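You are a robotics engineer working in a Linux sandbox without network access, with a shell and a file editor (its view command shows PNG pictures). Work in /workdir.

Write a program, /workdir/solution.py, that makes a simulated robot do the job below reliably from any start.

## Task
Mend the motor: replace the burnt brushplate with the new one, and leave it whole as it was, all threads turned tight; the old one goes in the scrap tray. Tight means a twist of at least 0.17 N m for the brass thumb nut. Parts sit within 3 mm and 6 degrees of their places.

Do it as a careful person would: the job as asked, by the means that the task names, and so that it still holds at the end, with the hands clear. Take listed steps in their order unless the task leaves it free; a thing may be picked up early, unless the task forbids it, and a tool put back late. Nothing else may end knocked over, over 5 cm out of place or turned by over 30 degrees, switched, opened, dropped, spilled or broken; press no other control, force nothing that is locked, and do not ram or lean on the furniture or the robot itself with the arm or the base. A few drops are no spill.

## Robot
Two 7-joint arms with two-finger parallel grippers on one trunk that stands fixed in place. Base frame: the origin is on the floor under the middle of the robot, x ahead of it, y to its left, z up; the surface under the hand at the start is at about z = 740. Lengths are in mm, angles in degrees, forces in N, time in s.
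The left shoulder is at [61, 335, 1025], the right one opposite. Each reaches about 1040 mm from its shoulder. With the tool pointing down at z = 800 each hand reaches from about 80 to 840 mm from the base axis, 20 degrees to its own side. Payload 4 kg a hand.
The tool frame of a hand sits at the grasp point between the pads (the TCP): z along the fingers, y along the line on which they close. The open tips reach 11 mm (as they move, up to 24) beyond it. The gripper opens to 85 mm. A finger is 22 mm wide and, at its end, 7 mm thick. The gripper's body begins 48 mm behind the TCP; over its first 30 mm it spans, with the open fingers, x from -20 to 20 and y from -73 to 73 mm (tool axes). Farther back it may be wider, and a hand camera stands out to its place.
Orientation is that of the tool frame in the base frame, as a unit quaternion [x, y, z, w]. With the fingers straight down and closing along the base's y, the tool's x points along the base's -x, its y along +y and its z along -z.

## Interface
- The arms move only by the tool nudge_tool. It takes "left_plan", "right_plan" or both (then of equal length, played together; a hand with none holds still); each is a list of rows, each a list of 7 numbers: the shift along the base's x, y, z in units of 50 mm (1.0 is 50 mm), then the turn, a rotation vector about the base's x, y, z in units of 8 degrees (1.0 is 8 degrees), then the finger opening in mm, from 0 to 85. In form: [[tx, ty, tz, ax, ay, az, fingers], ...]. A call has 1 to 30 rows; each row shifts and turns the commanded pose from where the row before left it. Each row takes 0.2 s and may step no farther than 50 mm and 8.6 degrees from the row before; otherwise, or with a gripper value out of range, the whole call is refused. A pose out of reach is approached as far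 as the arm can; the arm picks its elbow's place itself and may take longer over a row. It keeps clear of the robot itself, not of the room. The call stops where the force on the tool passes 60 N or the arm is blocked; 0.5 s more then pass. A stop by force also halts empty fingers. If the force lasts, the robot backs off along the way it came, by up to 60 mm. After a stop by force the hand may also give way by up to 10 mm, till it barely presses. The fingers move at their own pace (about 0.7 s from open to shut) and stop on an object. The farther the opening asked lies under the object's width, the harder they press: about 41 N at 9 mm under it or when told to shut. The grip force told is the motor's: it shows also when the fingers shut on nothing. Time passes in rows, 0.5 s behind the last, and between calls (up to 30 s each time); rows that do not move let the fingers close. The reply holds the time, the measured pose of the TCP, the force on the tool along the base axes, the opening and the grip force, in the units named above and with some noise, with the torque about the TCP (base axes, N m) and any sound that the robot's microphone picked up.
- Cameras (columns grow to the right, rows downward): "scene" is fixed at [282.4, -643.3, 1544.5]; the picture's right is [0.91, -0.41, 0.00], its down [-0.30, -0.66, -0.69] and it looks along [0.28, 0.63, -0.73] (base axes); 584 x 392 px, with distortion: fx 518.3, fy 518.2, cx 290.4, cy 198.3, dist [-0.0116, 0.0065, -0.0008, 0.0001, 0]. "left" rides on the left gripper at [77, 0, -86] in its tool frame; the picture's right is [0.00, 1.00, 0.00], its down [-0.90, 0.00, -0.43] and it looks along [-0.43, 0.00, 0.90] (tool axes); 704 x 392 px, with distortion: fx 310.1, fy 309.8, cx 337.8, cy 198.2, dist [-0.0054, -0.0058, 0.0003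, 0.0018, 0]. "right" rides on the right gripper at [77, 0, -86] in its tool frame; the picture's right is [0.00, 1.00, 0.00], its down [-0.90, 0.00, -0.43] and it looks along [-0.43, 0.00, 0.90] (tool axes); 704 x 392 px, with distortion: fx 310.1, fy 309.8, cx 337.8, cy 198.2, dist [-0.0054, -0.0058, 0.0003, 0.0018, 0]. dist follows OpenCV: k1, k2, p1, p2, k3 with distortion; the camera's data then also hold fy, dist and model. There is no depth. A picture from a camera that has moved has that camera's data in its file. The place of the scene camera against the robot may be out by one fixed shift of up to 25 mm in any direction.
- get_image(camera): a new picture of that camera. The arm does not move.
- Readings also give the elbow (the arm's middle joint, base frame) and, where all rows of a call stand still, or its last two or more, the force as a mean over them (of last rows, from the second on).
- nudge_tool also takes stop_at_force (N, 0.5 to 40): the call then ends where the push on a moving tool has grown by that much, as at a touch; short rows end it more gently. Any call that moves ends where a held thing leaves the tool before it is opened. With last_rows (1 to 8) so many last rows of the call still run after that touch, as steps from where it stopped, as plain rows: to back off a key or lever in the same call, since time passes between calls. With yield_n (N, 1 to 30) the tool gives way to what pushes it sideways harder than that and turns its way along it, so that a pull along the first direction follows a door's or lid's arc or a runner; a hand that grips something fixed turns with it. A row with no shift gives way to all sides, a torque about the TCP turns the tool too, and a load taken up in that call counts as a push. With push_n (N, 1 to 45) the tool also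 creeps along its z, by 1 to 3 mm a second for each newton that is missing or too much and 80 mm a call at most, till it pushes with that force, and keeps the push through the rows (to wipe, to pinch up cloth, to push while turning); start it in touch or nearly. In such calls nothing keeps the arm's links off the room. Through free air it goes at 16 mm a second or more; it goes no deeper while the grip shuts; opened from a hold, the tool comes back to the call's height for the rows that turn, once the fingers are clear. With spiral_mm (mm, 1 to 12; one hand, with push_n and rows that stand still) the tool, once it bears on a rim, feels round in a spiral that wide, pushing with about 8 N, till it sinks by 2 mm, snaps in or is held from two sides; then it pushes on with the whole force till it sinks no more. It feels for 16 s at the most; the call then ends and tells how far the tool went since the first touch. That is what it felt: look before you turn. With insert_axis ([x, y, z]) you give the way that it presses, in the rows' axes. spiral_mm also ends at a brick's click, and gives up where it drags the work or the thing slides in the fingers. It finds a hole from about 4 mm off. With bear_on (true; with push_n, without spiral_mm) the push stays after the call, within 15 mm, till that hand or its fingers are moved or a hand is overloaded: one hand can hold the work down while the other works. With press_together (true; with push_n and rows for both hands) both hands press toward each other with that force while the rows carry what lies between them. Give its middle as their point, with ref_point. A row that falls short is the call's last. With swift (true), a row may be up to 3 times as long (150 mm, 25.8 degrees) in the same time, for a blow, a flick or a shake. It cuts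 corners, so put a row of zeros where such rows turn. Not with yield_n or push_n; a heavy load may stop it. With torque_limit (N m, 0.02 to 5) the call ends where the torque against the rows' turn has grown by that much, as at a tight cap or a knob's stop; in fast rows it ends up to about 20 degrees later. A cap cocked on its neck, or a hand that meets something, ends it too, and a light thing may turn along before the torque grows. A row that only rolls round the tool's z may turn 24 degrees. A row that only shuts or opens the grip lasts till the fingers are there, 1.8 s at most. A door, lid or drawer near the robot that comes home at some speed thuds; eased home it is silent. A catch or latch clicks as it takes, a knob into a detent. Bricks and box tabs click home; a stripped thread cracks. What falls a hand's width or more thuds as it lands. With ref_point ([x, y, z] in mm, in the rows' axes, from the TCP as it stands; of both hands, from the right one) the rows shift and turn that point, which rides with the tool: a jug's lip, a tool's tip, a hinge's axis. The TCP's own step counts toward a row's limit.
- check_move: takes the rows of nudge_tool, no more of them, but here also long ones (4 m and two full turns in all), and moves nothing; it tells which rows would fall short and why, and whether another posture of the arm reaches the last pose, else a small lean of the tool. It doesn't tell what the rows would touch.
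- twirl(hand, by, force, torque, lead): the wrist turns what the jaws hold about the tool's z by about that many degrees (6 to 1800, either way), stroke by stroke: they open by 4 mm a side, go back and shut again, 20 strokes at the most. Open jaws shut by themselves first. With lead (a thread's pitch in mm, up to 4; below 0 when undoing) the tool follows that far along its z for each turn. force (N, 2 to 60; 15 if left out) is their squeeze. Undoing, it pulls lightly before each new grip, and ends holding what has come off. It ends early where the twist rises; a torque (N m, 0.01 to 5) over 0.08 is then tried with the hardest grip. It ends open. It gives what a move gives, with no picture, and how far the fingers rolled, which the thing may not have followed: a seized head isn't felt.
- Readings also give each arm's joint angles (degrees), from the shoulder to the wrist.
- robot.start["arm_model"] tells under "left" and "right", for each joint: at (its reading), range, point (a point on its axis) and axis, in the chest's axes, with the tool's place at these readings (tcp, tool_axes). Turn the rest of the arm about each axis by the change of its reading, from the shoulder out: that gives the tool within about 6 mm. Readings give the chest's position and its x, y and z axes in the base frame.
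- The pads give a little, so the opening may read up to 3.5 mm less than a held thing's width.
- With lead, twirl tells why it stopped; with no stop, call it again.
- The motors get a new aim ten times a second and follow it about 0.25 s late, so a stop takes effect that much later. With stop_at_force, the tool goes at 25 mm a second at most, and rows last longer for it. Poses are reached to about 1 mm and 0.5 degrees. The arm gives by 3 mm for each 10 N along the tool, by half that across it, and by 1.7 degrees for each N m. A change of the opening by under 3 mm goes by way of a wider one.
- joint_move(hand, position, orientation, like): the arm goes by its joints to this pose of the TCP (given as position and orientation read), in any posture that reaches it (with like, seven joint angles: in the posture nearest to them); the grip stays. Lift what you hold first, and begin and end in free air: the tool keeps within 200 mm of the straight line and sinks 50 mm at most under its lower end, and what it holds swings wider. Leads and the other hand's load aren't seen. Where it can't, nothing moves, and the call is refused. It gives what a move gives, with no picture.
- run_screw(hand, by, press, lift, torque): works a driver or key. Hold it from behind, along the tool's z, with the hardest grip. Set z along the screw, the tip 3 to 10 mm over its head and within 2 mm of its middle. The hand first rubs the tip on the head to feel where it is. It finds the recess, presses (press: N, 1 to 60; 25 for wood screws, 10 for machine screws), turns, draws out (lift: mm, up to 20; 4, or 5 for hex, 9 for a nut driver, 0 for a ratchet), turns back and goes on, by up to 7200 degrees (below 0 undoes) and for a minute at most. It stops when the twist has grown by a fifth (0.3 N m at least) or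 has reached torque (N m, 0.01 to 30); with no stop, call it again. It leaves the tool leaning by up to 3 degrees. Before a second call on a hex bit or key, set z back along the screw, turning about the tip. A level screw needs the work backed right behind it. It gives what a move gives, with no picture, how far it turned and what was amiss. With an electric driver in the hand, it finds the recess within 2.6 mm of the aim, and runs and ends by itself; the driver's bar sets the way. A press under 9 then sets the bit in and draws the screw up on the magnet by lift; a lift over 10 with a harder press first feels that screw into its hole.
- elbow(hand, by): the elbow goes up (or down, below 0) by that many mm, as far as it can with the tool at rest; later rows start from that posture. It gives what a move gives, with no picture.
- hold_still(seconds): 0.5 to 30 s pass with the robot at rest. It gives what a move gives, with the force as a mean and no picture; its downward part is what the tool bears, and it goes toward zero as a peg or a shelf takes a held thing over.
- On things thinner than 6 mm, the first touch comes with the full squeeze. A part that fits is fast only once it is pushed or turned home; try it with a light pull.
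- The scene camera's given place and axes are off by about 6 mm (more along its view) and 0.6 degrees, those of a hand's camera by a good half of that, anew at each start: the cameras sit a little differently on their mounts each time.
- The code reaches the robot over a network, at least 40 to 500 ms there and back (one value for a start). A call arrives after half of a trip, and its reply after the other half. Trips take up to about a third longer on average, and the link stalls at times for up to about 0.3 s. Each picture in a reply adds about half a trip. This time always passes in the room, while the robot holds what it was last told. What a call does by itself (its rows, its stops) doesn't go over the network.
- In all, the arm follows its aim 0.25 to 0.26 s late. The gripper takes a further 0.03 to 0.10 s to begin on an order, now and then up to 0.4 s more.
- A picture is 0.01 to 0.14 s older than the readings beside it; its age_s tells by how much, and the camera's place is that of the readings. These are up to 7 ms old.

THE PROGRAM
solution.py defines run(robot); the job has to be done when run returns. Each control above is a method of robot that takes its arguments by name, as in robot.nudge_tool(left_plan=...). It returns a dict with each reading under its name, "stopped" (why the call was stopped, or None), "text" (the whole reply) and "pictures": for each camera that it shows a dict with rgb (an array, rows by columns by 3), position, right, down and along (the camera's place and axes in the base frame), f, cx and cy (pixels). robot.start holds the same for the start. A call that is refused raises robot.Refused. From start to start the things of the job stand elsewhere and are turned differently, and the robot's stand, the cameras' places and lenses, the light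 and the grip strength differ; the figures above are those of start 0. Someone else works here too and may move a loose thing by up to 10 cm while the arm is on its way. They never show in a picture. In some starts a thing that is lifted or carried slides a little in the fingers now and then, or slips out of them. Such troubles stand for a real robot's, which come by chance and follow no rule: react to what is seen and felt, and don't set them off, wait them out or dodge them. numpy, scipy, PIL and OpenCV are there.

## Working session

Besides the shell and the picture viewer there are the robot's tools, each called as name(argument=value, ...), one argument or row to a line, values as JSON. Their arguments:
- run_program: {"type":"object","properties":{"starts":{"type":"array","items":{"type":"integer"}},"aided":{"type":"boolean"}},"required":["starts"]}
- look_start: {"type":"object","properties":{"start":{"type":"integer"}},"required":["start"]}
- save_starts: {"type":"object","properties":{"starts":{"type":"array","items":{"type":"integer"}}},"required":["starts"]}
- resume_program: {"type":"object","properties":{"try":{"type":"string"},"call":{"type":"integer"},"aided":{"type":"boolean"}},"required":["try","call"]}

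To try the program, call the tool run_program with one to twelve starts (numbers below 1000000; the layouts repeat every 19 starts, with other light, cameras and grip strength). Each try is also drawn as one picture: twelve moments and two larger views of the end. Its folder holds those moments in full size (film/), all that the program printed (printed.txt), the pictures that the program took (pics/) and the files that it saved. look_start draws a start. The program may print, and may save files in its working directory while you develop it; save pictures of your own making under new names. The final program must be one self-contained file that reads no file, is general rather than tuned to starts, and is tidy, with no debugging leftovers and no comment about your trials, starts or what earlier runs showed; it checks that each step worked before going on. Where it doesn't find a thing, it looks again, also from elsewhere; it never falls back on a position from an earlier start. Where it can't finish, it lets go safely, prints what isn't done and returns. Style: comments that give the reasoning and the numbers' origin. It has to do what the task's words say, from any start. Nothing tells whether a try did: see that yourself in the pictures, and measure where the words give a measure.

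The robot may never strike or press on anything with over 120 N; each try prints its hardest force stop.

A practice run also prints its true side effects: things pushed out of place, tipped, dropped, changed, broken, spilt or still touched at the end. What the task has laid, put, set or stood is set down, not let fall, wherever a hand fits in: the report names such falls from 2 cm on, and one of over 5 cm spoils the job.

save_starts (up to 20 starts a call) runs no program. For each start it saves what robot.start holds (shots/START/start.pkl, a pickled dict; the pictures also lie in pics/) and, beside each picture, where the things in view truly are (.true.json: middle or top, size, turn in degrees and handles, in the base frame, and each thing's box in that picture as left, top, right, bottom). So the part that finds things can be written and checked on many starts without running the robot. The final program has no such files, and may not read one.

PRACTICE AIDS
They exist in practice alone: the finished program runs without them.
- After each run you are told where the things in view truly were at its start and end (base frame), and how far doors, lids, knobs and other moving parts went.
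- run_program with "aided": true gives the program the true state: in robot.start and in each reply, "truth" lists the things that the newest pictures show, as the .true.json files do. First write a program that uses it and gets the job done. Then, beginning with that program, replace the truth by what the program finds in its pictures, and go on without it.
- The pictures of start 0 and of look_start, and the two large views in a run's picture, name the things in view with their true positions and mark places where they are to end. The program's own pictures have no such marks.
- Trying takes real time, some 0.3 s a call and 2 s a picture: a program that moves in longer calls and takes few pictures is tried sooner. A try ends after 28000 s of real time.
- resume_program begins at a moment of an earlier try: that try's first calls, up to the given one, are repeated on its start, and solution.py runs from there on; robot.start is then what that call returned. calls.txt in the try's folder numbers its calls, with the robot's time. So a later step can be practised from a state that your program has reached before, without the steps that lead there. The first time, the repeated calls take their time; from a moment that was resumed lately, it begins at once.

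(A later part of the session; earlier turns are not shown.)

```bash
cd /workdir && sed -n 900,1330p solution.py
```

```text
                outwards = number and arm.aim[2] > self.table + TRAVEL - 10
                goal = self.aside(arm) if outwards else at_height(arm.aim, self.aside(arm)[2])
                easier = arm.yaw + 0.3 * arm.side * arm.read('joint angles')[6]
                arm.play(arm.line(arm.within_reach(goal), easier, step=30))
                if arm.position[2] > self.aside(arm)[2] - 30:
                    return arm.unwind()
            raise Trouble(f'the {arm.name} arm cannot rise')

    def travel(self, arm, point, yaw, opening=None):
        """To travel height over a point."""
        self.rise(arm)
        arm.go(arm.within_reach(at_height(point, max(point[2], self.table + TRAVEL))), yaw, opening=opening)

    def approach(self, arm, point, yaw, opening=None):
        """To a point below travel height: directly if that is a small move, else from above."""
        if flat_distance(arm.aim, point) > 25 or abs(yaw - arm.yaw) > 15:
            self.travel(arm, point, yaw, opening)
        if np.linalg.norm(arm.aim - point) > 2 or abs(yaw - arm.yaw) > 1 or opening != arm.opening:
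            arm.go(point, yaw, opening=opening, step=30)

    def look(self, arm):
        self.views = self.views[-9:] + [arm.look()]
        return self.views[-1]

    def reaches(self, arm, point, height=75.0):
        """With its camera, each hand stands out 110 mm, and the other one is waiting."""
        return (arm.spare_reach(at_height(point, self.table + height)) >= 0
                and flat_distance(point, self.aside(self.other(arm))) > 240)

    def arm_for(self, point):
        """The working arm if it can look at and handle a thing there, else the nearer one."""
        if self.reaches(self.worker, point):
            return self.worker
        return max(self.arms, key=lambda arm: arm.spare_reach(at_height(point, self.table + 75)))

    def over_motor(self, point):
        return flat_distance(point, self.motor.origin) < 52

    def cramp(self, part, tcp, angles, opening=None):
        """How badly the hand would crowd the things about this part; 0 with 10 mm to spare all round.
        Each time that such a grip has failed counts as 5 mm less."""
        half = (opening or part.opening) / 2
        # The hand as balls (x, y, z, radius): fingers, linkage, body and camera, then the wrist.
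        balls = np.array([(x, side * y, z, r) for side in (-1, 1) for x, y, z, r in (
            (0, half + 3, 11, 10), (0, half + 14, -22, 17), (0, 48, -63, 22), (0, 18, -63, 22), (77, 22, -100, 32))]
            + [(0, 0, -100, 38), (0, 0, -140, 44), (0, 0, -185, 48), (0, 0, -240, 55)])
        tool, into_motor = Pose(tcp, attitude(*angles)), self.motor.inverse()
        centres, radii = into_motor(tool(balls[:, :3])), balls[:, 3]
        # Both fingers have to be on the same side of the tray's wall.
        wall_side = np.sign(self.off_tray_middle(tool(up(15))) - TRAY_HALF)
        off_wall = np.maximum(wall_side * (self.off_tray_middle(self.motor(centres)) - TRAY_HALF), 0)
        blocks = list(MOTOR_BLOCKS)
        for other in self.parts:
            if other is not part and not other.lost:
                x, y, z = into_motor(other.pose(up(other.shape.height / 2)))
                blocks.append((x, y, 0, 0, other.shape.radius, z + other.shape.height / 2))
        # The leaflet is at least behind the part; only the fingers may come close to the table.
        leaflet = max(LEAFLET, into_motor(part.pose.origin)[0] + part.shape.radius)
        gaps = [0.9 * (leaflet + 0.45 * centres[:, 2] - centres[:, 0]),
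                np.where(balls[:, 2] > 0, np.inf, centres[:, 2]),
                np.hypot(off_wall, np.maximum(centres[:, 2] - TRAY_TOP, 0))]
        for x, y, half_x, half_y, radius, top in blocks:
            aside = np.linalg.norm(np.maximum(np.abs(centres[:, :2] - [x, y]) - [half_x, half_y], 0), axis=1) - radius
            gaps.append(np.hypot(np.maximum(aside, 0), np.maximum(centres[:, 2] - top, 0)))
        stops = sum(flat_distance(tcp, place) < 20 and abs(wrap(angles[0] - yaw, 180)) < 25
                    for place, yaw in self.bad_grips)
        return float(np.linalg.norm(np.maximum(10 - (np.array(gaps) - radii), 0))) + 5 * stops

    def choose_yaw(self, arm, part, tcp, yaws):
        """Of the headings that the wrist can take, the one with room, with the camera on the
        robot's side (no glare from there), and with little turning."""
        yaws = [y for y in (arm.unwound(yaw, tcp) for yaw in yaws) if y is not None]
        if not yaws:
            raise Trouble(f'the wrist cannot turn to the {part.name}')
        return min(yaws, key=lambda yaw: 0.05 * abs(wrap(yaw)) + 0.01 * abs(yaw - arm.yaw) + (
            0 if self.over_motor(tcp) else 2 * self.cramp(part, tcp, [yaw])))

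    def feel_height(self, arm, point):
        """The height of a surface that is expected at this point, by a touch with shut fingers."""
        tcp = point + up(tip_reach(0))
        arm.go(tcp + up(18), opening=0.0)
        arm.rest(3)
        if not arm.feel(tcp - up(12), 3.0, step=1.5):
            raise Trouble(f'nothing was felt at {np.round(point)}')
        height = arm.position[2] - tip_reach(0)
        arm.go(arm.aim + up(18))
        return height

    # ---- finding the motor

    def find_nut_pair(self, view, near, span):
        """Two brass rings on the motor's top, as far apart as its studs: right one first."""
        probe = Nut('nut', Pose(near))
        nuts = [view.fit(NUT, Pose(centre - up(NUT.height)), [3, 3, 5, 0, 0, 0])
                for centre, _ in find_circles([view], at_height(near, self.table + NUT_TOP), span, NUT.radius, 10)
                if probe.coloured(view, Pose(centre - up(NUT.height)))]
        return best_fit(((a, b), first + second) for a, first in nuts for b, second in nuts
                        if min(first, second) > 0.55 and b.origin[1] > a.origin[1]
                        and abs(flat_distance(a.origin, b.origin) - 2 * STUDS[1]) < 9)[0]

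    def find_motor(self):
        """Its blue base is looked for in the first pictures, the nearest patch first, since the
        leaflet behind shows blue too. A closer look for the two nuts decides."""
        middle = np.array([600, 0, self.table + 6])
        places = sorted((patch.mean(0) for view in self.views + [self.scene]
                         for patch in view.patches(middle, 400, 'blue', 700)), key=lambda place: place[0])
        places += [np.array([x, y, self.table]) for x in (560, 680) for y in (0, 170, -170)]
        tried = []
        for place in places:
            if any(flat_distance(place, other) < 60 for other in tried):
                continue
            tried.append(place)
            arm = self.use(max(self.arms, key=lambda a: a.spare_reach(at_height(place, self.table + TRAVEL))))
            # High enough to pass over the leaflet, which is 265 mm tall.
            lookout = arm.within_reach(at_height(place, self.table + 290) - [40, 0, 0])
            self.travel(arm, lookout, arm.easy_yaw(lookout), 85.0)
            pair = self.find_nut_pair(self.look(arm), place, 140)
            if pair:
                right, left = (nut.origin for nut in pair)
                self.motor = Pose(at_height((right + left) / 2, self.table), yaw=bearing(left - right) - 90)
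                self.list_parts()
                return
        raise Trouble('the motor was not found')

    def list_parts(self):
        """The motor's parts are in their seats; the pictures so far may show the new plate and the tray."""
        def in_motor(kind, name, y=0.0):
            home = self.motor * Pose([0, y, kind.seat])
            return kind(name, home, home)

        self.nuts = [in_motor(Nut, name, y) for name, y in zip(('right nut', 'left nut'), STUDS)]
        self.cover, self.disc = in_motor(Cover, 'cover'), in_motor(Disc, 'insulating disc')
        self.old, self.new = in_motor(BurntPlate, 'burnt brushplate'), in_motor(Plate, 'new brushplate')
        self.parts = [*self.nuts, self.cover, self.disc, self.old, self.new]
        found = best_fit(found for view in self.views
                         for found in self.new.search(view, self.motor.origin, 450, [(BODY, self.motor)]))[0]
        self.new.pose, self.new.lost = found or Pose(self.motor.origin - [120, 0, 0]), found is None
        for view in self.views:
            self.note_tray(view, self.motor.origin, 450)

    def choose_worker(self):
        """One arm does all the work on the motor. It has to reach both studs, and is best the one
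        that also reaches the tray and the new plate, so that these need no handing over."""
        def merit(arm):
            spare = min(arm.spare_reach(self.motor([0, y, TRAVEL])) for y in STUDS)
            things = sum(self.reaches(arm, pose.origin, 100) for pose in (self.tray, self.new.pose) if pose)
            return min(spare, 10), things, spare

        return max(self.arms, key=merit)

    def measure_motor(self):
        """Looks at the two nuts from all sides, which calibrates the camera and places the studs,
        and touches the cover's boss for the height."""
        arm = self.worker = self.use(self.choose_worker())
        self.rise(arm)
        views, sightings, middles = [], [], []
        for height, turn in [(215, 0)] + [(165, turn) for turn in (0, 90, 180, 270, 225, 135, 45)]:
            point = arm.within_reach(self.motor(up(height)))
            arm.go(point, arm.unwound(arm.side * turn, point) if turn else arm.easy_yaw(point), opening=85.0)
            view = self.look(arm)
            pair = self.find_nut_pair(view, self.motor.origin, 60)
            if pair:
                views.append(view)
                sightings.append(view.project(np.array([nut(up(NUT.height)) for nut in pair])))
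                middles.append((pair[0].origin + pair[1].origin) / 2)
            if len(views) == 5:
                break
        else:
            raise Trouble('the nuts were not seen from all sides')
        middle = np.mean(middles, axis=0)
        self.table = self.feel_height(arm, at_height(middle, self.table + BOSS_TOP)) - BOSS_TOP
        marks = np.array([[0, y, NUT_TOP] for y in STUDS])
        self.motor = arm.calibrate(views, sightings, marks, Pose(at_height(middle, self.table), yaw=self.motor.yaw))
        self.list_parts()

    # ---- finding loose things

    def note_tray(self, view, near, span):
        """Takes the tray's place from a red square of its size that shows whole."""
        for patch in view.patches(at_height(near, self.table + 16), span, 'red', 5000):
            centre, sides, turn = cv2.minAreaRect(patch[:, :2].astype(np.float32))
            if min(sides) > 2 * TRAY_HALF - 3 and max(sides) < 2 * TRAY_HALF + 22:
                self.tray = Pose([*centre, self.table + TRAY_FLOOR], yaw=turn)
                return True
        return False

    def off_tray_middle(self, points):
        return np.abs(self.tray.inverse()(points)[..., :2]).max(-1)

    def in_tray(self, point):
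        return self.off_tray_middle(point) < TRAY_HALF

    def glimpse(self, view, part, near, span):
        """The part's pose, if the picture shows it within `span` of `near`: in its seat, on the
        table, in the tray or caught on top of the motor."""
        seated = flat_distance(near, part.home.origin) < span and part.seated(view)
        if seated:
            return seated

        def plausible(pose):
            """The other nut may be on this line of sight, and the leaflet shows pictures of more."""
            ray = pose(Nut.head) - view.eye
            behind = pose.origin[0] > self.motor.origin[0] + LEAFLET and self.off_tray_middle(pose.origin) > 100
            return not isinstance(part, Nut) or not behind and all(
                np.linalg.norm(np.cross(ray, nut.pose(Nut.head) - view.eye)) > 16 * np.linalg.norm(ray)
                for nut in self.nuts if nut is not part and not nut.lost)

        def search(*where):
            return [found for found in part.search(view, *where) if plausible(found[0])]

        finds = search(at_height(near, self.table), span, [(BODY, self.motor)])
        if flat_distance(near, self.tray.origin) < span + TRAY_HALF:
            finds = [found for found in finds if not self.in_tray(found[0].origin)]
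            finds += search(self.tray.origin, TRAY_HALF)
        if not finds and flat_distance(near, self.motor.origin) < span + 45:
            finds = [found for z in np.arange(0, part.entry + 5, 4.5)
                     for found in search(self.motor(up(part.seat + z)), 50)]
        return best_fit(finds)[0]

    def confirm(self, arm, part, span):
        """Takes the part's pose from a picture that should show it. Glare or the fingers may
        spoil one, so the hand turns for up to two more."""
        turn = 70 * np.sign(np.mean(arm.yaw_range(arm.aim)) - arm.yaw)
        for number in range(3):
            if number:
                self.travel(arm, arm.aim, arm.yaw + turn, 85.0)
            found = self.glimpse(self.look(arm), part, part.pose.origin, span)
            if found:
                part.pose = found
                return
        part.lost = True
        raise Trouble(f'the {part.name} is not seen where it should be')

    def lookouts(self, near):
        """Pictures, and what they look at: the last known place, then all over the bench."""
        grid = [self.motor.origin + [x, y, 0] for x in (-190, 0) for y in (-290, -130, 130, 290)]
        for place in [near] + sorted(grid, key=lambda place: flat_distance(place, near)):
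            arm = self.use(self.arm_for(place))
            point = arm.within_reach(at_height(place, self.table + 235) - [25, 0, 0])
            self.travel(arm, point, arm.easy_yaw(point), 85.0)
            yield self.look(arm), place

    def hunt(self, part):
        tumbled = part.fell and isinstance(part, Flat)
        for view, place in self.lookouts(part.pose.origin):
            self.note_tray(view, place, 260)
            found = self.find_tumbled(view, part, place) if tumbled else self.glimpse(view, part, place, 260)
            if found:
                part.pose = found
                if tumbled and not self.lies_handy(part):
                    self.rescue(part)
                part.lost = False
                return
        part.fell = True
        raise Trouble(f'the {part.name} was not found')

    def find_missing(self):
        if self.tray is None and not any(self.note_tray(*sight, 260) for sight in self.lookouts(self.motor.origin)):
            raise Trouble('the scrap tray was not found')
        for part in self.parts:
            if part.lost:
                self.hunt(part)

    def turn_round(self, arm, point):
        """Stops with the open hand at three yaws, which brings its camera round the point."""
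        point = arm.within_reach(point)
        self.travel(arm, point, arm.easy_yaw(point), 85.0)
        for turn in (0, 110, 220):
            yield arm.go(point, arm.easy_yaw(point) + arm.side * turn)

    def calibrate_on(self, arm, part):
        """The helping arm's camera is calibrated when it is first needed, on a part on the table."""
        radius, z = part.rim
        marks = np.array([[0, -radius, z], [0, radius, z]])
        views, sightings = [], []
        for _ in self.turn_round(arm, part.pose.origin + up(TRAVEL - 15)):
            self.confirm(arm, part, 25)
            view = self.views[-1]
            seen = view.fit(part.shape, part.pose, [2, 2, 6, 0, 0, part.yaw_slack / 2])[0]
            views.append(view)
            sightings.append(view.project(seen(marks)))
        part.pose = arm.calibrate(views, sightings, marks, part.pose)

    def free_spots(self, part, arms):
        """Bare places on the table in front of the motor that these arms reach, the best first."""
        radius = part.shape.radius
        things = [(other.pose.origin, other.shape.radius) for other in self.parts if other is not part]
        things += [(self.motor.origin, 75), (self.tray.origin, 1.35 * TRAY_HALF)]
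        things += [(spot, 20) for spot in self.bad_spots]
        rated = []
        for x in range(-250, -59, 10):
            for y in range(-300, 301, 10):
                spot = self.motor.origin + [x, y, 0]
                room = min(flat_distance(spot, place) - size - radius for place, size in things)
                if room > 25 and all(self.reaches(arm, spot, TRAVEL) for arm in arms):
                    # Room for the open fingers matters most, then a short way.
                    rated.append((np.hypot(x, y) - 4 * min(room, 55), x, y))
        spots = [self.motor.origin + [x, y, 0] for _, x, y in sorted(rated)]
        arm = self.active
        for aside in (None, 200, -200):
            if aside:       # past the held part
                point = arm.within_reach(self.motor.origin + [-150, aside, 260])
                self.travel(arm, point, arm.easy_yaw(point))
                self.look(arm)
            yield from (spot for spot in spots if self.is_bare(spot, radius + 12))
        raise Trouble(f'there is no free place for the {part.name}')

    def is_bare(self, spot, radius):
        """By the newest picture that shows the place: plain grey, without edges."""
        for view in reversed(self.views):
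            points, colour, shown = view.plan(spot, radius, 3.0)
            inside = np.linalg.norm(points - spot, axis=-1) <= radius
            raised = self.motor(up(50))     # the body, lifted to the nuts' top, stands for the whole motor
            if shown[inside].all() and not BODY.hides(points[inside] - raised, view.eye - raised, 5.0).any():
                slope = np.hypot(*np.gradient(colour.mean(-1)))[inside]
                return has_tint(colour[inside], 'grey').mean() > 0.98 and slope.max() < 0.05
        return False

    # ---- handling

    def sight(self, arm, part, onward=None):
        """Brings the hand over the part, turned for the grip, and measures it from there.
        Returns the yaw for the grip, one from which the wrist can also turn to `onward`."""
        grips = [g for g in part.grips if onward is None or arm.unwound(onward.yaw + g, onward.origin) is not None]
        for _ in range(4):
            before = part.pose
            yaw = self.choose_yaw(arm, part, before(up(part.hold)), [before.yaw + g for g in grips])
            point = before.origin + up(part.shape.height + 50)
            if self.cramp(part, point, [yaw], 85.0):
                point[2] = max(point[2], self.table + NUT_TOP + 20)
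            self.approach(arm, arm.within_reach(point), yaw, 85.0)
            self.confirm(arm, part, 2 * part.shape.radius)
            turn = wrap(part.pose.yaw - before.yaw)
            if flat_distance(part.pose.origin, before.origin) < 8 and abs(turn) < 10:
                if abs(arm.yaw - yaw) > 15:
                    self.approach(arm, arm.within_reach(point), yaw, 85.0)
                return yaw + turn
        raise Trouble(f'the {part.name} does not lie still')

    def grip_point(self, part):
        tcp = part.pose(up(part.hold))
        if isinstance(part, Nut) and self.over_motor(tcp):
            # The fingertips sweep across the cover's boss, and have to stay over it.
            tcp[2] = max(tcp[2], self.table + BOSS_TOP + 3 + tip_reach(part.width))
        if isinstance(part, Plate) and self.in_tray(tcp):
            # The open fingers stand 3 mm out beyond a plate, so they keep off the tray's wall.
            off = self.tray.inverse()(tcp) * [1, 1, 0]
            tcp -= self.tray.turn.apply(np.clip(off - np.clip(off, -15, 15), -3.5, 3.5))
        return tcp

    def note_grip(self, arm, part):
        if abs(arm.gap - part.width + 0.5) > 3.0:
            raise Trouble(f'the fingers shut to {arm.gap:.0f} mm on the {part.name}')
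        part.held = Pose(arm.position, arm.orientation).inverse() * part.pose
        part.held.origin[1] = 0.0       # the fingers centre it
        arm.load = part

    def close_on(self, arm, part, tcp, angles):
        """Goes down round the part, along the fingers, and shuts them on it."""
        along = attitude(*angles).apply(up(1))
        above = tcp - part.clearance * along
        self.bad_grips.append((tcp, angles[0]))     # till it has worked
        if part.fell or not self.over_motor(tcp) and self.cramp(part, tcp, angles):
            arm.go(at_height(above, max(arm.aim[2], above[2])), *angles, part.opening)
            if arm.feel(above, 6.0, step=5.0):
                raise Trouble(f'there is no room for the hand at the {part.name}')
        arm.go(above, *angles, part.opening, step=20)
        arm.rest(2)
        if arm.feel(tcp, 6.0, step=4.0):
            if (tcp - arm.position) @ along > 4:
                raise Trouble(f'the fingers met something on the way to the {part.name}')
            arm.go(arm.aim - 2 * along)
        arm.rest(1, opening=0.0)
        arm.rest(2)
        self.note_grip(arm, part)
        self.bad_grips.pop()

    def grip(self, arm, part, yaw):
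        """From above, with the fingers along the part's axis."""
        turn = leaning(part.pose.tilt, bearing(part.pose.axis)) * attitude(yaw)
        self.close_on(arm, part, self.grip_point(part), angles_near(turn, yaw))

    def holds(self, arm, part):
        return arm.gap > max(part.width - 4, 1.5) and arm.read('grip_force') > 10

    def check_hold(self, arm, part):
        if not self.holds(arm, part):
            raise Trouble(f'the {part.name} has slipped out of the fingers')

    def lift(self, arm, part):
        """Straight up, slowly till the part is off the studs or the table."""
        free = self.table + (part.seat + part.entry + 4 if self.over_motor(arm.aim) else 14)
        way = free - arm.carried(part).origin[2]
        if way > 0 and arm.feel(arm.aim + up(way), 20.0, step=4.0):
            raise Trouble(f'the {part.name} does not come up')
        self.check_hold(arm, part)
        self.rise(arm)
        self.check_hold(arm, part)

    def take(self, arm, part, onward=None):
        if not arm.calibrated:
            self.calibrate_on(self.use(arm), part)
        for _ in range(6):
            yaw = self.sight(self.use(arm), part, onward)
            if not self.is_awkward(part, yaw):
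                self.grip(arm, part, yaw)
                return self.lift(arm, part)
            if self.take_aslant(arm, part):
                self.stand_up(arm, part)
            else:
                self.draw_out(arm, part)
        raise Trouble(f'the {part.name} does not stay upright')

    def fetch(self, arm, part, onward=None):
        """Gets a part into this hand, by way of the other one if it lies out of reach."""
        place = part.pose.origin
        first = self.worker if self.over_motor(place) else arm if self.reaches(arm, place) else self.other(arm)
        if first is not arm:
            self.take(first, part)
            self.park(first, part, self.arms)
        self.take(arm, part, onward)

    def measure_hold(self, arm, part):
        """Sees how the part sits in the fingers now. Tells whether it could."""
        self.check_hold(arm, part)
        view = arm.look()
        guess = view.tool * part.held
        # It may have slid along the pads, or rolled between them.
        slides = [[*view.tool.turn.apply([x, 0, z]), 0, 0, 0] for x, z in ((0, 0), (-4, 0), (4, 0), (0, 5))]
        rolls = [[0, 0, 0, 0, 0, turn] for turn in (-18, -12, -6, 6, 12, 18) if part.yaw_slack]
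        pose, free_support = best_fit(view.fit(part.shape, guess.nudged(step), [3, 3, 3, 3, 3, part.yaw_slack / 2],
```

```bash
cd /workdir && sed -n 1330,1600p solution.py
```

```text
        pose, free_support = best_fit(view.fit(part.shape, guess.nudged(step), [3, 3, 3, 3, 3, part.yaw_slack / 2],
                                               reaches=(7, 5, 3, 2, 2)) for step in slides + rolls)
        moved = guess.nudged([*at_height(pose.origin - guess.origin, 0), 0, 0, wrap(pose.yaw - guess.yaw)])
        level, support = best_fit(view.fit(part.shape, place, [2, 2, 0, 0, 0, part.yaw_slack / 2])
                                  for place in (guess, moved))
        # Height and tilt are seen less well than the fingers keep them: only a clear change counts.
        change = np.degrees((pose.turn * level.turn.inv()).magnitude())
        if abs(pose.origin[2] - level.origin[2]) < 1.2 and change < 2.5 or free_support < support + 0.03:
            pose, free_support = level, support
        if free_support < 0.8 * part.least_support:
            return False
        part.held = view.tool.inverse() * pose
        return True

    def tool_for(self, part, place, yaw):
        """TCP and angles that give the held part this pose; `yaw` is near the hand's yaw there."""
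        tool = place * part.held.inverse()
        return tool.origin, angles_near(tool.turn, yaw)

    def turned_with(self, part, origin, yaw):
        """The level pose that the held part has at a place when the hand has this yaw."""
        return Pose(origin, yaw=(Pose(origin, attitude(yaw)) * part.held).yaw)

    def release(self, arm, part, pose):
        """Opens, and draws the fingers back till they are clear of the part."""
        arm.rest(1, opening=part.opening)
        arm.rest(1)
        part.pose, part.fell = pose, False
        part.held = arm.load = None
        arm.go(arm.aim - arm.orientation.apply(up(part.clearance)), step=8)

    def set_down(self, arm, part, spot):
        """Stands the held part on a level place and lets go once that bears it. If it touches
        too early, it may have slid in the fingers, so it is measured once more."""
        yaw = self.choose_yaw(arm, part, spot + up(part.hold), arm.yaw + np.arange(0, 360, 15))
        self.travel(arm, spot, yaw)
        for _ in range(2):
            seen = arm.calibrated and self.measure_hold(arm, part)
            place = self.turned_with(part, spot, yaw)
            tcp, angles = self.tool_for(part, place, yaw)
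            arm.go(tcp + up(46), *angles, step=30)      # over the tallest loose thing
            touched = arm.feel(tcp + up(4), 4.0, step=5.0) or arm.feel(tcp - up(8), 2.5, step=1.0)
            self.check_hold(arm, part)
            if touched and (arm.position[2] < tcp[2] + 3.5 or not seen):
                return self.release(arm, part, place)
            arm.go(tcp + up(46), step=15)
        self.bad_spots.append(spot)
        raise Trouble(f'the {part.name} found no footing at the expected height')

    def park(self, arm, part, arms=None):
        """Sets the held part aside, where these arms reach it, and sees that it lies there."""
        self.set_down(arm, part, next(self.free_spots(part, arms or [arm])))
        arm.go(arm.aim + up(25), opening=85.0)
        self.confirm(arm, part, 30)

    def thread(self, arm, part, home, yaw, sink=0.0):
        """Lowers the held part over the studs or the shaft, to `sink` mm over its seat. The holes
        leave about a millimetre of play, so misses are followed by tries on rings a millimetre apart."""
        rings = ((0, 2), (1.1, 6), (2.1, 10), (3.1, 15))
        tries = [(radius, k * 360 / count) for radius, count in rings for k in range(count)]
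        self.travel(arm, home.origin, yaw)
        for number, (aside, direction) in enumerate(tries):
            if (number == 0 or number % 4 == 1) and not self.measure_hold(arm, part):
                raise Trouble(f'the {part.name} is not seen in the fingers')
            tcp, angles = self.tool_for(part, home.nudged([*aside * heading(direction), 0, 0, 0]), yaw)
            arm.go(tcp + up(part.entry + 6), *angles, step=10)
            arm.feel(tcp + up(max(part.entry - 5, sink - 1)), 4.0, step=1.5)
            self.check_hold(arm, part)
            if arm.position[2] - tcp[2] < part.entry - 2.5:
                break
            arm.go(arm.aim + up(4), step=4)
        else:
            raise Trouble(f'the {part.name} does not go on')
        for force, short in ((7.0, 1.0), (9.0, 1.0), (12.0, 1.0), (15.0, 2.0)):
            arm.feel(at_height(arm.aim, tcp[2] + sink - 2.5), force, step=2.0)
            self.check_hold(arm, part)
            if arm.position[2] - tcp[2] >= sink + short and self.measure_hold(arm, part):
                tcp = self.tool_for(part, home, yaw)[0]     # it may have slid down in the fingers
            if arm.position[2] - tcp[2] < sink + short:
                return
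            # It rubs: give way to the side push (the arm yields 0.15 mm a newton).
            arm.rest(3)
            arm.go(arm.aim + np.clip(0.2 * arm.read('wrist_force') * [1, 1, 0], -0.8, 0.8) + up(0.5))
        raise Trouble(f'the {part.name} stops short of its seat')

    # ---- a nut that has fallen over, or right beside the motor
    # The hand cannot lie flat on the table. So it takes the nut leaning up to 30 degrees to its
    # camera's side and sets it down leaning up to 55 degrees the other way; the camera and the
    # gripper's body then each stay some 25 mm over the table.

    def is_awkward(self, part, yaw):
        tcp = self.grip_point(part)
        return isinstance(part, Nut) and (
            part.pose.tilt > FALLEN or not self.over_motor(tcp) and self.cramp(part, tcp, [yaw]) > 8)

    def round_head(self, nut, yaw, pitch):
        """The TCP with the fingertips up to 10 mm past the middle of a nut's head; the corner of a
        tip, 11 mm from its middle, has to stay 2 mm over the table. The whole nut lies midway
        between the pads. Where room is short, it may be 7 mm off their middle."""
        head, across = nut.pose(nut.head), heading(yaw + 90)
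        room = head[2] - self.table - 2 - 11 * abs(np.sin(np.radians(pitch)))
        depth = min(10.0, room / np.cos(np.radians(pitch)))
        tcp = head - attitude(yaw, pitch).apply(up(tip_reach(nut.width) - depth))
        tcp += across * (across @ (nut.pose(up(NUT.height / 2)) - head))
        return min((tcp + off * heading(yaw) for off in (0, -7, 7)),
                   key=lambda point: max(self.cramp(nut, point, (yaw, pitch)), 3))

    def righting(self, axis):
        """For a nut with this axis in the tool frame: the pitch that brings it nearest to
        upright, and the tilt that is then left."""
        pitch = np.clip(wrap(45 - np.degrees(np.arctan2(axis[0], -axis[2]))) - 45, -55, 30)
        return pitch, np.degrees(np.arccos(min(1.0, attitude(0, pitch).apply(axis)[2])))

    def lean_over(self, arm, tcp, angles):
        """Brings the hand over a place and leans it, if the arm can go down there so."""
        above = at_height(tcp, max(tcp[2] + 40, self.table + NUT_TOP))
        if not 0 < arm.spare_reach(above, angles) < arm.SPAN - arm.FOLDED:
            return False
        self.travel(self.use(arm), tcp, angles[0])
        if not arm.can_go([above, tcp], angles):
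            return False
        arm.go(above, *angles)
        return True

    def take_aslant(self, arm, nut):
        """Takes the nut by its head, with the lean that has room and helps most to right it, and tells
        whether there is one. An upside-down nut's head lies too low for more than 20 degrees."""
        head, upside_down = nut.pose(nut.head), nut.pose.tilt > 180 - FALLEN
        lying = nut.pose.tilt > FALLEN and not upside_down
        yaws = [arm.unwound(bearing(nut.pose.axis) + turn, head) for turn in range(0, 360, 90 if lying else 20)]
        leans = [(yaw, pitch) for yaw in yaws if yaw is not None
                 for pitch in (range(-20, 21, 10) if upside_down else range(-30, 31, 15))]

        def cost(lean):
            left = self.righting(attitude(*lean).inv().apply(nut.pose.axis))[1]
            cramp = self.cramp(nut, self.round_head(nut, *lean), lean)
            return cramp ** 2 + 0.6 * left + 0.006 * abs(lean[0] - arm.yaw)

        for lean in sorted(leans, key=cost)[:12]:
            tcp = self.round_head(nut, *lean)
            if self.cramp(nut, tcp, lean) < (16 if self.in_tray(head) else 35) and self.lean_over(arm, tcp, lean):
                self.close_on(arm, nut, tcp, (*lean, 0.0))
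                self.lift(arm, nut)
                return True
        return False

    def draw_out(self, arm, nut):
        """A nut in a corner of the tray still stands 3 to 5 mm out over the wall. The fingertips
        nip it there, by its flat faces if it lies, and take it to the tray's middle."""
        tcp = at_height(nut.pose(nut.head), self.table + TRAY_TOP + 0.5 + tip_reach(0))
        if not self.in_tray(tcp):
            raise Trouble(f'the hand cannot get at the {nut.name}')
        yaw = self.choose_yaw(arm, nut, tcp, [bearing(nut.pose.axis) + turn for turn in (-90, 90)])
        self.approach(arm, tcp + up(20), yaw, nut.opening)
        arm.feel(tcp, 3.0, step=1.5)
        arm.rest(1, opening=0.0)
        if arm.gap > 3:     # else the tips have ridden up on it, and would drag the tray along
            arm.feel(arm.aim + up(3), 8.0)
            arm.feel(at_height(self.tray.origin, arm.aim[2]), 4.0, step=4.0)
        arm.rest(1, opening=nut.opening)
        self.hunt(nut)

    def stand_up(self, arm, nut):
        """Sets the held nut down in the open: upright if the hand can lean far enough (it stands
        from 12 degrees off), else on its side, with room and wrist range to take it again."""
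        pitch, left = self.righting(nut.held.axis)
        if 12 < left < 70:
            pitch = min((pitch - 70 + left, pitch + 70 - left), key=abs)
        for spot in self.free_spots(nut, [arm]):
            # The hand leans out to its arm's own side, where the wrist bends most freely.
            for yaw in bearing(spot - arm.shoulder) + arm.side * np.array([105, 135, 75, 165]):
                tcp = spot + nut.head - attitude(yaw, pitch).apply(nut.held(nut.head))
                leans = [(yaw, pitch)] + [(yaw, 30), (yaw + 180, 30)] * int(left > 12)
                lowest = at_height(tcp, self.table + tip_reach(nut.width))
                if any(arm.unwound(lean[0], tcp) is None or self.cramp(nut, lowest, lean) > 1 for lean in leans):
                    continue
                if self.lean_over(arm, tcp, (yaw, pitch)):
                    arm.go(tcp + up(30), step=30)
                    if not arm.feel(tcp + up(6), 4.0, step=4.0):
                        arm.feel(tcp - up(16), 2.5, step=1.0)
                    self.check_hold(arm, nut)
                    self.release(arm, nut, arm.carried(nut))
                    return self.rise(arm)

    # ---- a flat part that has fallen

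    def find_tumbled(self, view, part, place):
        """Its pose, if it lies where this picture suggests, or at the motor."""
        rough, merit = part.tumbled([view], [Pose(at_height(place, self.table + 30))], 260, [(BODY, self.motor)])
        places = [at_height(rough.origin, self.table + 30)] if merit > 0.2 else []
        if flat_distance(place, self.motor.origin) < 140:
            places.append(self.motor(up(98)))
        pose, merit = best_fit(self.survey(part, other) for other in places)
        return pose if merit > FOUND else None

    def survey(self, part, place):
        """(pose, merit). One picture leaves the height and the lean in doubt; three from all sides settle them."""
        arm = self.use(self.arm_for(place))
        if not arm.calibrated:
            standing = [other for other in self.parts if not other.lost and other.pose.tilt < 4
                        and other.pose.origin[2] < self.table + 2]
            self.calibrate_on(arm, min(standing, key=lambda other: flat_distance(other.pose.origin, arm.shoulder)))
        point = [min(place[0], self.motor.origin[0] + LEAFLET), place[1], place[2] / 2 + self.table / 2 + 170]
        views = [self.look(arm) for _ in self.turn_round(arm, point)]
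        if all(part.seated(view) for view in views):
            return part.seated(views[0]), np.inf
        planes = [Pose(place)] + [Pose(place, leaning(tilt, direction))
                                  for tilt in (12, 24, 36) for direction in range(0, 360, 720 // tilt)]
        pose, merit = part.tumbled(views, planes, 60, [(BODY, self.motor)])
        if merit < FOUND and self.over_motor(place):    # it may stand on its edge against the motor's side
            planes = [Pose(self.motor(80 * heading(direction) + up(45)), leaning(tilt, direction))
                      for tilt in (48, 60) for direction in range(75, 290, 15)]
            pose, merit = part.tumbled(views, planes, 30, [(BODY, self.motor)])
        return pose, merit

    def lies_handy(self, part):
        """In its seat, or level on the table or in the tray with room for each of its usual grips."""
        roomy = all(self.cramp(part, self.grip_point(part), [part.pose.yaw + grip]) < 8 for grip in part.grips)
        return part.is_home() or part.pose.tilt < 4 and part.pose.origin[2] < self.table + TRAY_FLOOR + 3 and roomy

    def rated_grips(self, arm, side):
        """(cost, arm, side, TCP, angles) of the grips on a fallen part's upper side. Room counts
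        most; then a high grip, with both fingers equally far from the table. For room or reach the
        hand may be pitched against the part, which brings a tip's corner 2 mm nearer to it."""
        for grip, pitch in itertools.product(side.any_grips, (0, -12, 12)):
            turn, reach = side.pose.turn * attitude(grip, pitch), tip_reach(side.width)
            tcp = self.grip_point(side) - (reach - abs(pitch) / 6) * side.pose.axis - turn.apply(up(reach))
            yaw = arm.unwound(angles_of(turn)[0], tcp)
            if yaw is not None and self.reaches(arm, tcp):
                angles = angles_near(turn, yaw)
                cost = self.cramp(side, tcp, angles) + 0.1 * (abs(angles[2]) + self.table - tcp[2]) + 0.4 * abs(pitch)
                yield cost + 3 * (arm is not self.active), arm, side, tcp, angles

    def rescue(self, part):
        """Takes the part as it lies, and sets it down in the open, the right way up."""
        sides = [part] if part.pose.tilt < 90 else [
            Underside(part, turn) for turn in range(0, 360, 90 if isinstance(part, Plate) else 30)]
        grips = [grip for arm in self.arms for side in sides for grip in self.rated_grips(arm, side)]
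        for cost, arm, side, tcp, angles in sorted(grips, key=lambda grip: grip[0]):
            if cost < 35 and self.lean_over(arm, tcp, angles):
                self.close_on(arm, side, tcp, angles)
                self.lift(arm, side)
                if side is not part:
                    arm = self.turn_over(arm, side, part)
                return self.park(arm, part, [arm, self.worker])
        raise Trouble(f'the hand cannot get at the {part.name}')

    def turn_over(self, giver, underside, part):
        """The hands lie level and face each other, and the empty one takes the part by its top.
        Its fingers stand 45 degrees from the giver's, as a plate's holders do. Returns that arm."""
        taker, middle = self.other(giver), np.array([420.0, 0.0, self.table + 260])
        for arm in (giver, taker):
            self.travel(arm, middle + [0, 150 * arm.side, 0], 180 * arm.side)
            arm.go(arm.aim, arm.yaw, 45 * (arm is taker), 90 * arm.side)
        try:
            giver.go(middle)
            self.check_hold(giver, underside)
            part.pose = giver.carried(underside) * underside.frame.inverse()
            facing = Rotation.from_rotvec(np.cross(part.pose.axis, taker.orientation.apply(up(1))))
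            self.close_on(taker, part, part.pose(up(part.hold)), angles_near(facing * taker.orientation, taker.yaw))
            self.active = taker
            self.release(giver, underside, underside.pose)
        finally:
            if taker.load is None:
                taker.rest(1, opening=part.opening)
            for arm in (taker, giver):
                arm.play(arm.line(middle + [0, 150 * arm.side, 0]))
        return self.use(taker)

    # ---- the nuts
```

```bash
cd /workdir && sed -n 1600,1840p solution.py
```

```text
    def stroke_ends(self, nut):
        """The yaws between which the wrist turns a nut, a little inside its range."""
        high = self.worker.yaw_range(nut.home.origin)[1]
        return high - 312, high

    def stroke(self, nut, to_yaw, pull=0.0, **options):
        """Turns a gripped nut about its stud, following the thread and pulling by `pull` mm more."""
        arm, first = self.worker, self.worker.yaw
        axis = at_height(nut.home.origin, arm.aim[2])
        step = 24.0 if np.abs(arm.angles[1:]).max() < 0.5 else 8.4      # only a pure roll may be quick
        turns = np.linspace(0, to_yaw - first, int(np.ceil(abs(to_yaw - first) / step)) + 1)[1:]
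        poses = [(Pose(axis, yaw=turn)(arm.aim - axis)
                  + up(max(PITCH * turn / 360, -nut.raised) + pull * min(1.0, abs(turn) / 48)),
                  arm.angles + [turn, 0, 0], 0.0) for turn in turns]
        stopped = arm.play(poses + poses[-1:] * 2, **options)
        nut.put_on_stud(nut.raised + PITCH * (arm.yaw - first) / 360)
        self.check_hold(arm, nut)
        return stopped

    def regrip(self, nut, yaw):
        """Opens, turns the empty hand back and grips the nut again."""
        arm = self.worker
        arm.rest(1, opening=nut.opening)
        nut.held = arm.load = None
        # Only a pure roll may be quick, so the hand is centred and set upright first.
        tcp, yaws = self.grip_point(nut), np.linspace(arm.yaw, yaw, int(abs(yaw - arm.yaw) // 24) + 2)[1:]
        poses = arm.line(tcp, arm.yaw) + [(tcp, np.array([turned, 0, 0]), nut.opening) for turned in yaws]
        stopped = arm.play(poses + [(*poses[-1][:2], 0.0)])
        if stopped:
            raise Trouble(f'turning back round the {nut.name}: {stopped}')
        arm.aim = at_height(arm.aim, arm.position[2])       # long rolls let the height drift
        self.note_grip(arm, nut)

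    def grip_on_stud(self, nut, yaw):
        arm = self.use(self.worker)
        nut.put_on_stud(nut.raised)
        self.approach(arm, arm.within_reach(nut.pose(up(nut.hold + 25))), yaw, nut.opening)
        self.grip(arm, nut, yaw)

    def undo(self, nut):
        """Unscrews a nut. It leaves the thread only if it is pulled meanwhile, so the hand leads
        the thread by 3 mm (some 5 N); it is off when that pull is gone and it comes up freely."""
        arm, (low, high) = self.worker, self.stroke_ends(nut)
        self.grip_on_stud(nut, low)
        for _ in range(11):
            stopped = self.stroke(nut, high, pull=3.0)
            if stopped:
                raise Trouble(f'undoing the {nut.name}: {stopped}')
            way = nut.home.origin[2] + nut.entry + 4 - arm.carried(nut).origin[2]
            if (arm.read('wrist_force')[2] > -2.0 or nut.raised > THREAD - 0.01) \
                    and not arm.feel(arm.aim + up(way), 4.0, step=1.5):
                nut.pose = arm.carried(nut)
                return self.lift(arm, nut)
            self.regrip(nut, low)
        # The pads have slipped on it all along; the twirl grips harder.
        nut.put_on_stud(0.0)
        self.regrip(nut, (low + high) / 2)
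        arm.twirl(-90, 1.0)
        self.release(arm, nut, nut.pose)
        raise Trouble(f'the {nut.name} does not come off')

    def run_down(self, nut):
        """Turns the gripped nut down till the twist rises, or for one stroke beyond the end of
        the thread, since weak pads slip before it does. Lets go of it then."""
        arm, (low, high) = self.worker, self.stroke_ends(nut)
        push = 0.8      # starts the thread
        while True:
            was_down = nut.raised < 0.01
            stopped = self.stroke(nut, low, pull=-push, torque_limit=0.22)
            # A stop in mid-thread may be a jolt: it counts only if a fresh stroke stops at once.
            if was_down or stopped and (nut.raised < 1.0 or high - arm.yaw < 30):
                return self.release(arm, nut, nut.pose)
            self.regrip(nut, high)
            push = 0.0

    def tighten(self, nut):
        """Twists with 0.3 N m, well over the 0.17 asked, or with 0.24 if the pads slip before
        that. A jolt can pass for the torque, so it has to be reached twice running."""
        arm, yaw = self.worker, sum(self.stroke_ends(nut)) / 2 + 60
        self.grip_on_stud(nut, yaw)
        reached = []
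        for torque in (0.3, 0.3, 0.3, 0.24, 0.24, 0.24, 0.24):
            reached.append(arm.twirl(120, torque))
            if reached[-2:] == [True, True]:
                return self.release(arm, nut, nut.home)
            self.regrip(nut, yaw)
        raise Trouble(f'the {nut.name} does not draw tight')

    # ---- the steps; each may be begun again after trouble

    def remove(self, part):
        """Takes a part off the motor and sets it on the table, out of the way."""
        if isinstance(part, Nut) and part.on_stud():
            self.undo(part)
        elif self.over_motor(part.pose.origin) or part.fell:
            self.fetch(self.worker, part)
        else:
            return
        self.park(self.worker, part)

    def note_way_round(self):
        """The new plate is to go in the same way round as the burnt one sits."""
        self.sight(self.use(self.worker), self.old)
        way = 180 * round((self.old.pose.yaw - self.motor.yaw) / 180)
        self.new.home = self.old.home = self.motor * Pose(up(Plate.seat), yaw=way)
        if not self.old.is_home():
            raise Trouble('the burnt brushplate is not seen in its seat')

    def check_tray(self, arm):
        """Looks at the tray again, past the held plate, from one side of it or the other."""
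        near = self.tray.origin
        yaw = arm.easy_yaw(near)
        for side, back in ((1, 0), (-1, 0), (1, 110), (-1, 110), (1, -110)):
            point = at_height(near, self.table + 200) + side * 190 * heading(yaw + 90) - back * heading(yaw)
            point = arm.within_reach(point)
            self.travel(arm, point, arm.easy_yaw(point))
            if self.note_tray(self.look(arm), near, 260):
                return
        raise Trouble('the scrap tray is not seen')

    def is_scrapped(self):
        # Lying flat, the plate has 24 mm of room to each side in the tray.
        return self.off_tray_middle(self.old.pose.origin) < 24 and self.old.pose.tilt < 4 and not self.old.fell

    def scrap(self):
        if self.is_scrapped():
            return
        arm = self.arm_for(self.tray.origin)
        self.fetch(arm, self.old)
        self.check_tray(arm)
        if not self.reaches(arm, self.tray.origin):
            raise Trouble(f'the tray is out of reach of the {arm.name} arm')
        self.set_down(arm, self.old, self.tray.origin)
        self.rise(arm)
        self.confirm(arm, self.old, 40)
        self.note_tray(self.views[-1], self.tray.origin, 150)
        if not self.is_scrapped():
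            raise Trouble('the burnt brushplate does not lie flat in the tray')

    def install(self, part):
        arm = self.worker
        if part.is_home() and not part.fell:
            return
        self.fetch(arm, part, part.home)
        yaw = arm.unwound(angles_of((part.home * part.held.inverse()).turn)[0], part.home.origin)
        if yaw is None:
            raise Trouble(f'the wrist cannot turn the {part.name} to its place')
        self.thread(arm, part, part.home, yaw)
        self.release(arm, part, part.home)
        arm.go(arm.within_reach(part.home(up(part.shape.height + 50))), opening=85.0)
        self.confirm(arm, part, 30)
        if not part.is_home():
            raise Trouble(f'the {part.name} is not seen in its seat')

    def screw_on(self, nut):
        arm, high = self.worker, self.stroke_ends(nut)[1]
        if nut.on_stud():
            self.grip_on_stud(nut, high)
        else:
            self.fetch(arm, nut)
            self.thread(arm, nut, self.turned_with(nut, nut.home.origin, high), high, sink=THREAD)
            nut.put_on_stud(THREAD)
        self.run_down(nut)
        # A nut that is stuck above its seat is not forced, but taken off and started anew.
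        proud = self.feel_height(arm, nut.home(up(NUT.height))) - self.table - NUT_TOP
        if proud > 2.0:
            nut.put_on_stud(proud)
            self.remove(nut)
            raise Trouble(f'the {nut.name} stopped {proud:.1f} mm above its seat')
        nut.put_on_stud(0.0)
        self.tighten(nut)

    def steps(self):
        yield 'find the motor', self.find_motor
        yield 'measure the motor', self.measure_motor
        yield 'find the new brushplate and the scrap tray', self.find_missing
        for part in (*self.nuts, self.cover, self.disc):
            yield f'take off the {part.name}', lambda: self.remove(part)
        yield 'see how the burnt brushplate sits', self.note_way_round
        yield 'put the burnt brushplate in the scrap tray', self.scrap
        for part in (self.new, self.disc, self.cover):
            yield f'fit the {part.name}', lambda: self.install(part)
        for nut in self.nuts:
            yield f'screw on the {nut.name}', lambda: self.screw_on(nut)

    # ---- trouble

    def free_hand(self):
        """What is still held is set aside, or left on its stud. The hand then goes up open."""
        arm = self.use(self.active)
        part = arm.load
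        arm.rest(3)
        if part and not self.holds(arm, part):
            carried = arm.carried(part)
            part.pose, part.lost, part.fell = Pose(carried.origin, yaw=carried.yaw), True, True
            part.held = arm.load = None
        elif isinstance(part, Nut) and part.on_stud():
            self.release(arm, part, part.pose)
        elif isinstance(part, Underside):
            spot = next(self.free_spots(part, [arm]))
            self.travel(arm, spot, arm.easy_yaw(spot))
            self.let_go()
        elif part:
            self.lift(arm, part)
            (self.stand_up if part.held.tilt < 168 and isinstance(part, Nut) else self.park)(arm, part)
        if arm.opening < 30:
            arm.rest(1, opening=float(np.clip(arm.gap + 12, 30, 85)))
        self.rise(arm)

    def let_go(self):
        """The last resort: a held part is lowered till something bears it."""
        arm = self.active
        if arm.load:
            arm.feel(at_height(arm.aim, self.table + 15), 4.0, step=3.0)
            self.release(arm, arm.load, arm.load.pose)

    def attempt(self, name, *actions):
        """Tells whether all went well. A fault in one picture or move must not end the job."""
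        try:
            for action in actions:
                action()
        except Exception as trouble:
            print(f'{name}: {trouble}')
            return False
        return True

    def run(self):
        for name, step in self.steps():
            recovery = [self.free_hand, self.find_missing] if self.worker and self.worker.calibrated else []
            if not (self.attempt(name, step) or any(self.attempt(name, *recovery, step) for _ in range(10))):
                print(f'Not done: {name}, and all that follows it.')
                if recovery and not self.attempt('set the part aside', self.free_hand):
                    self.attempt('let go', self.let_go)
                break
        for arm in self.arms:
            self.attempt('stand back', lambda: self.stand_back(arm))


def run(robot):
    Job(robot).run()
```

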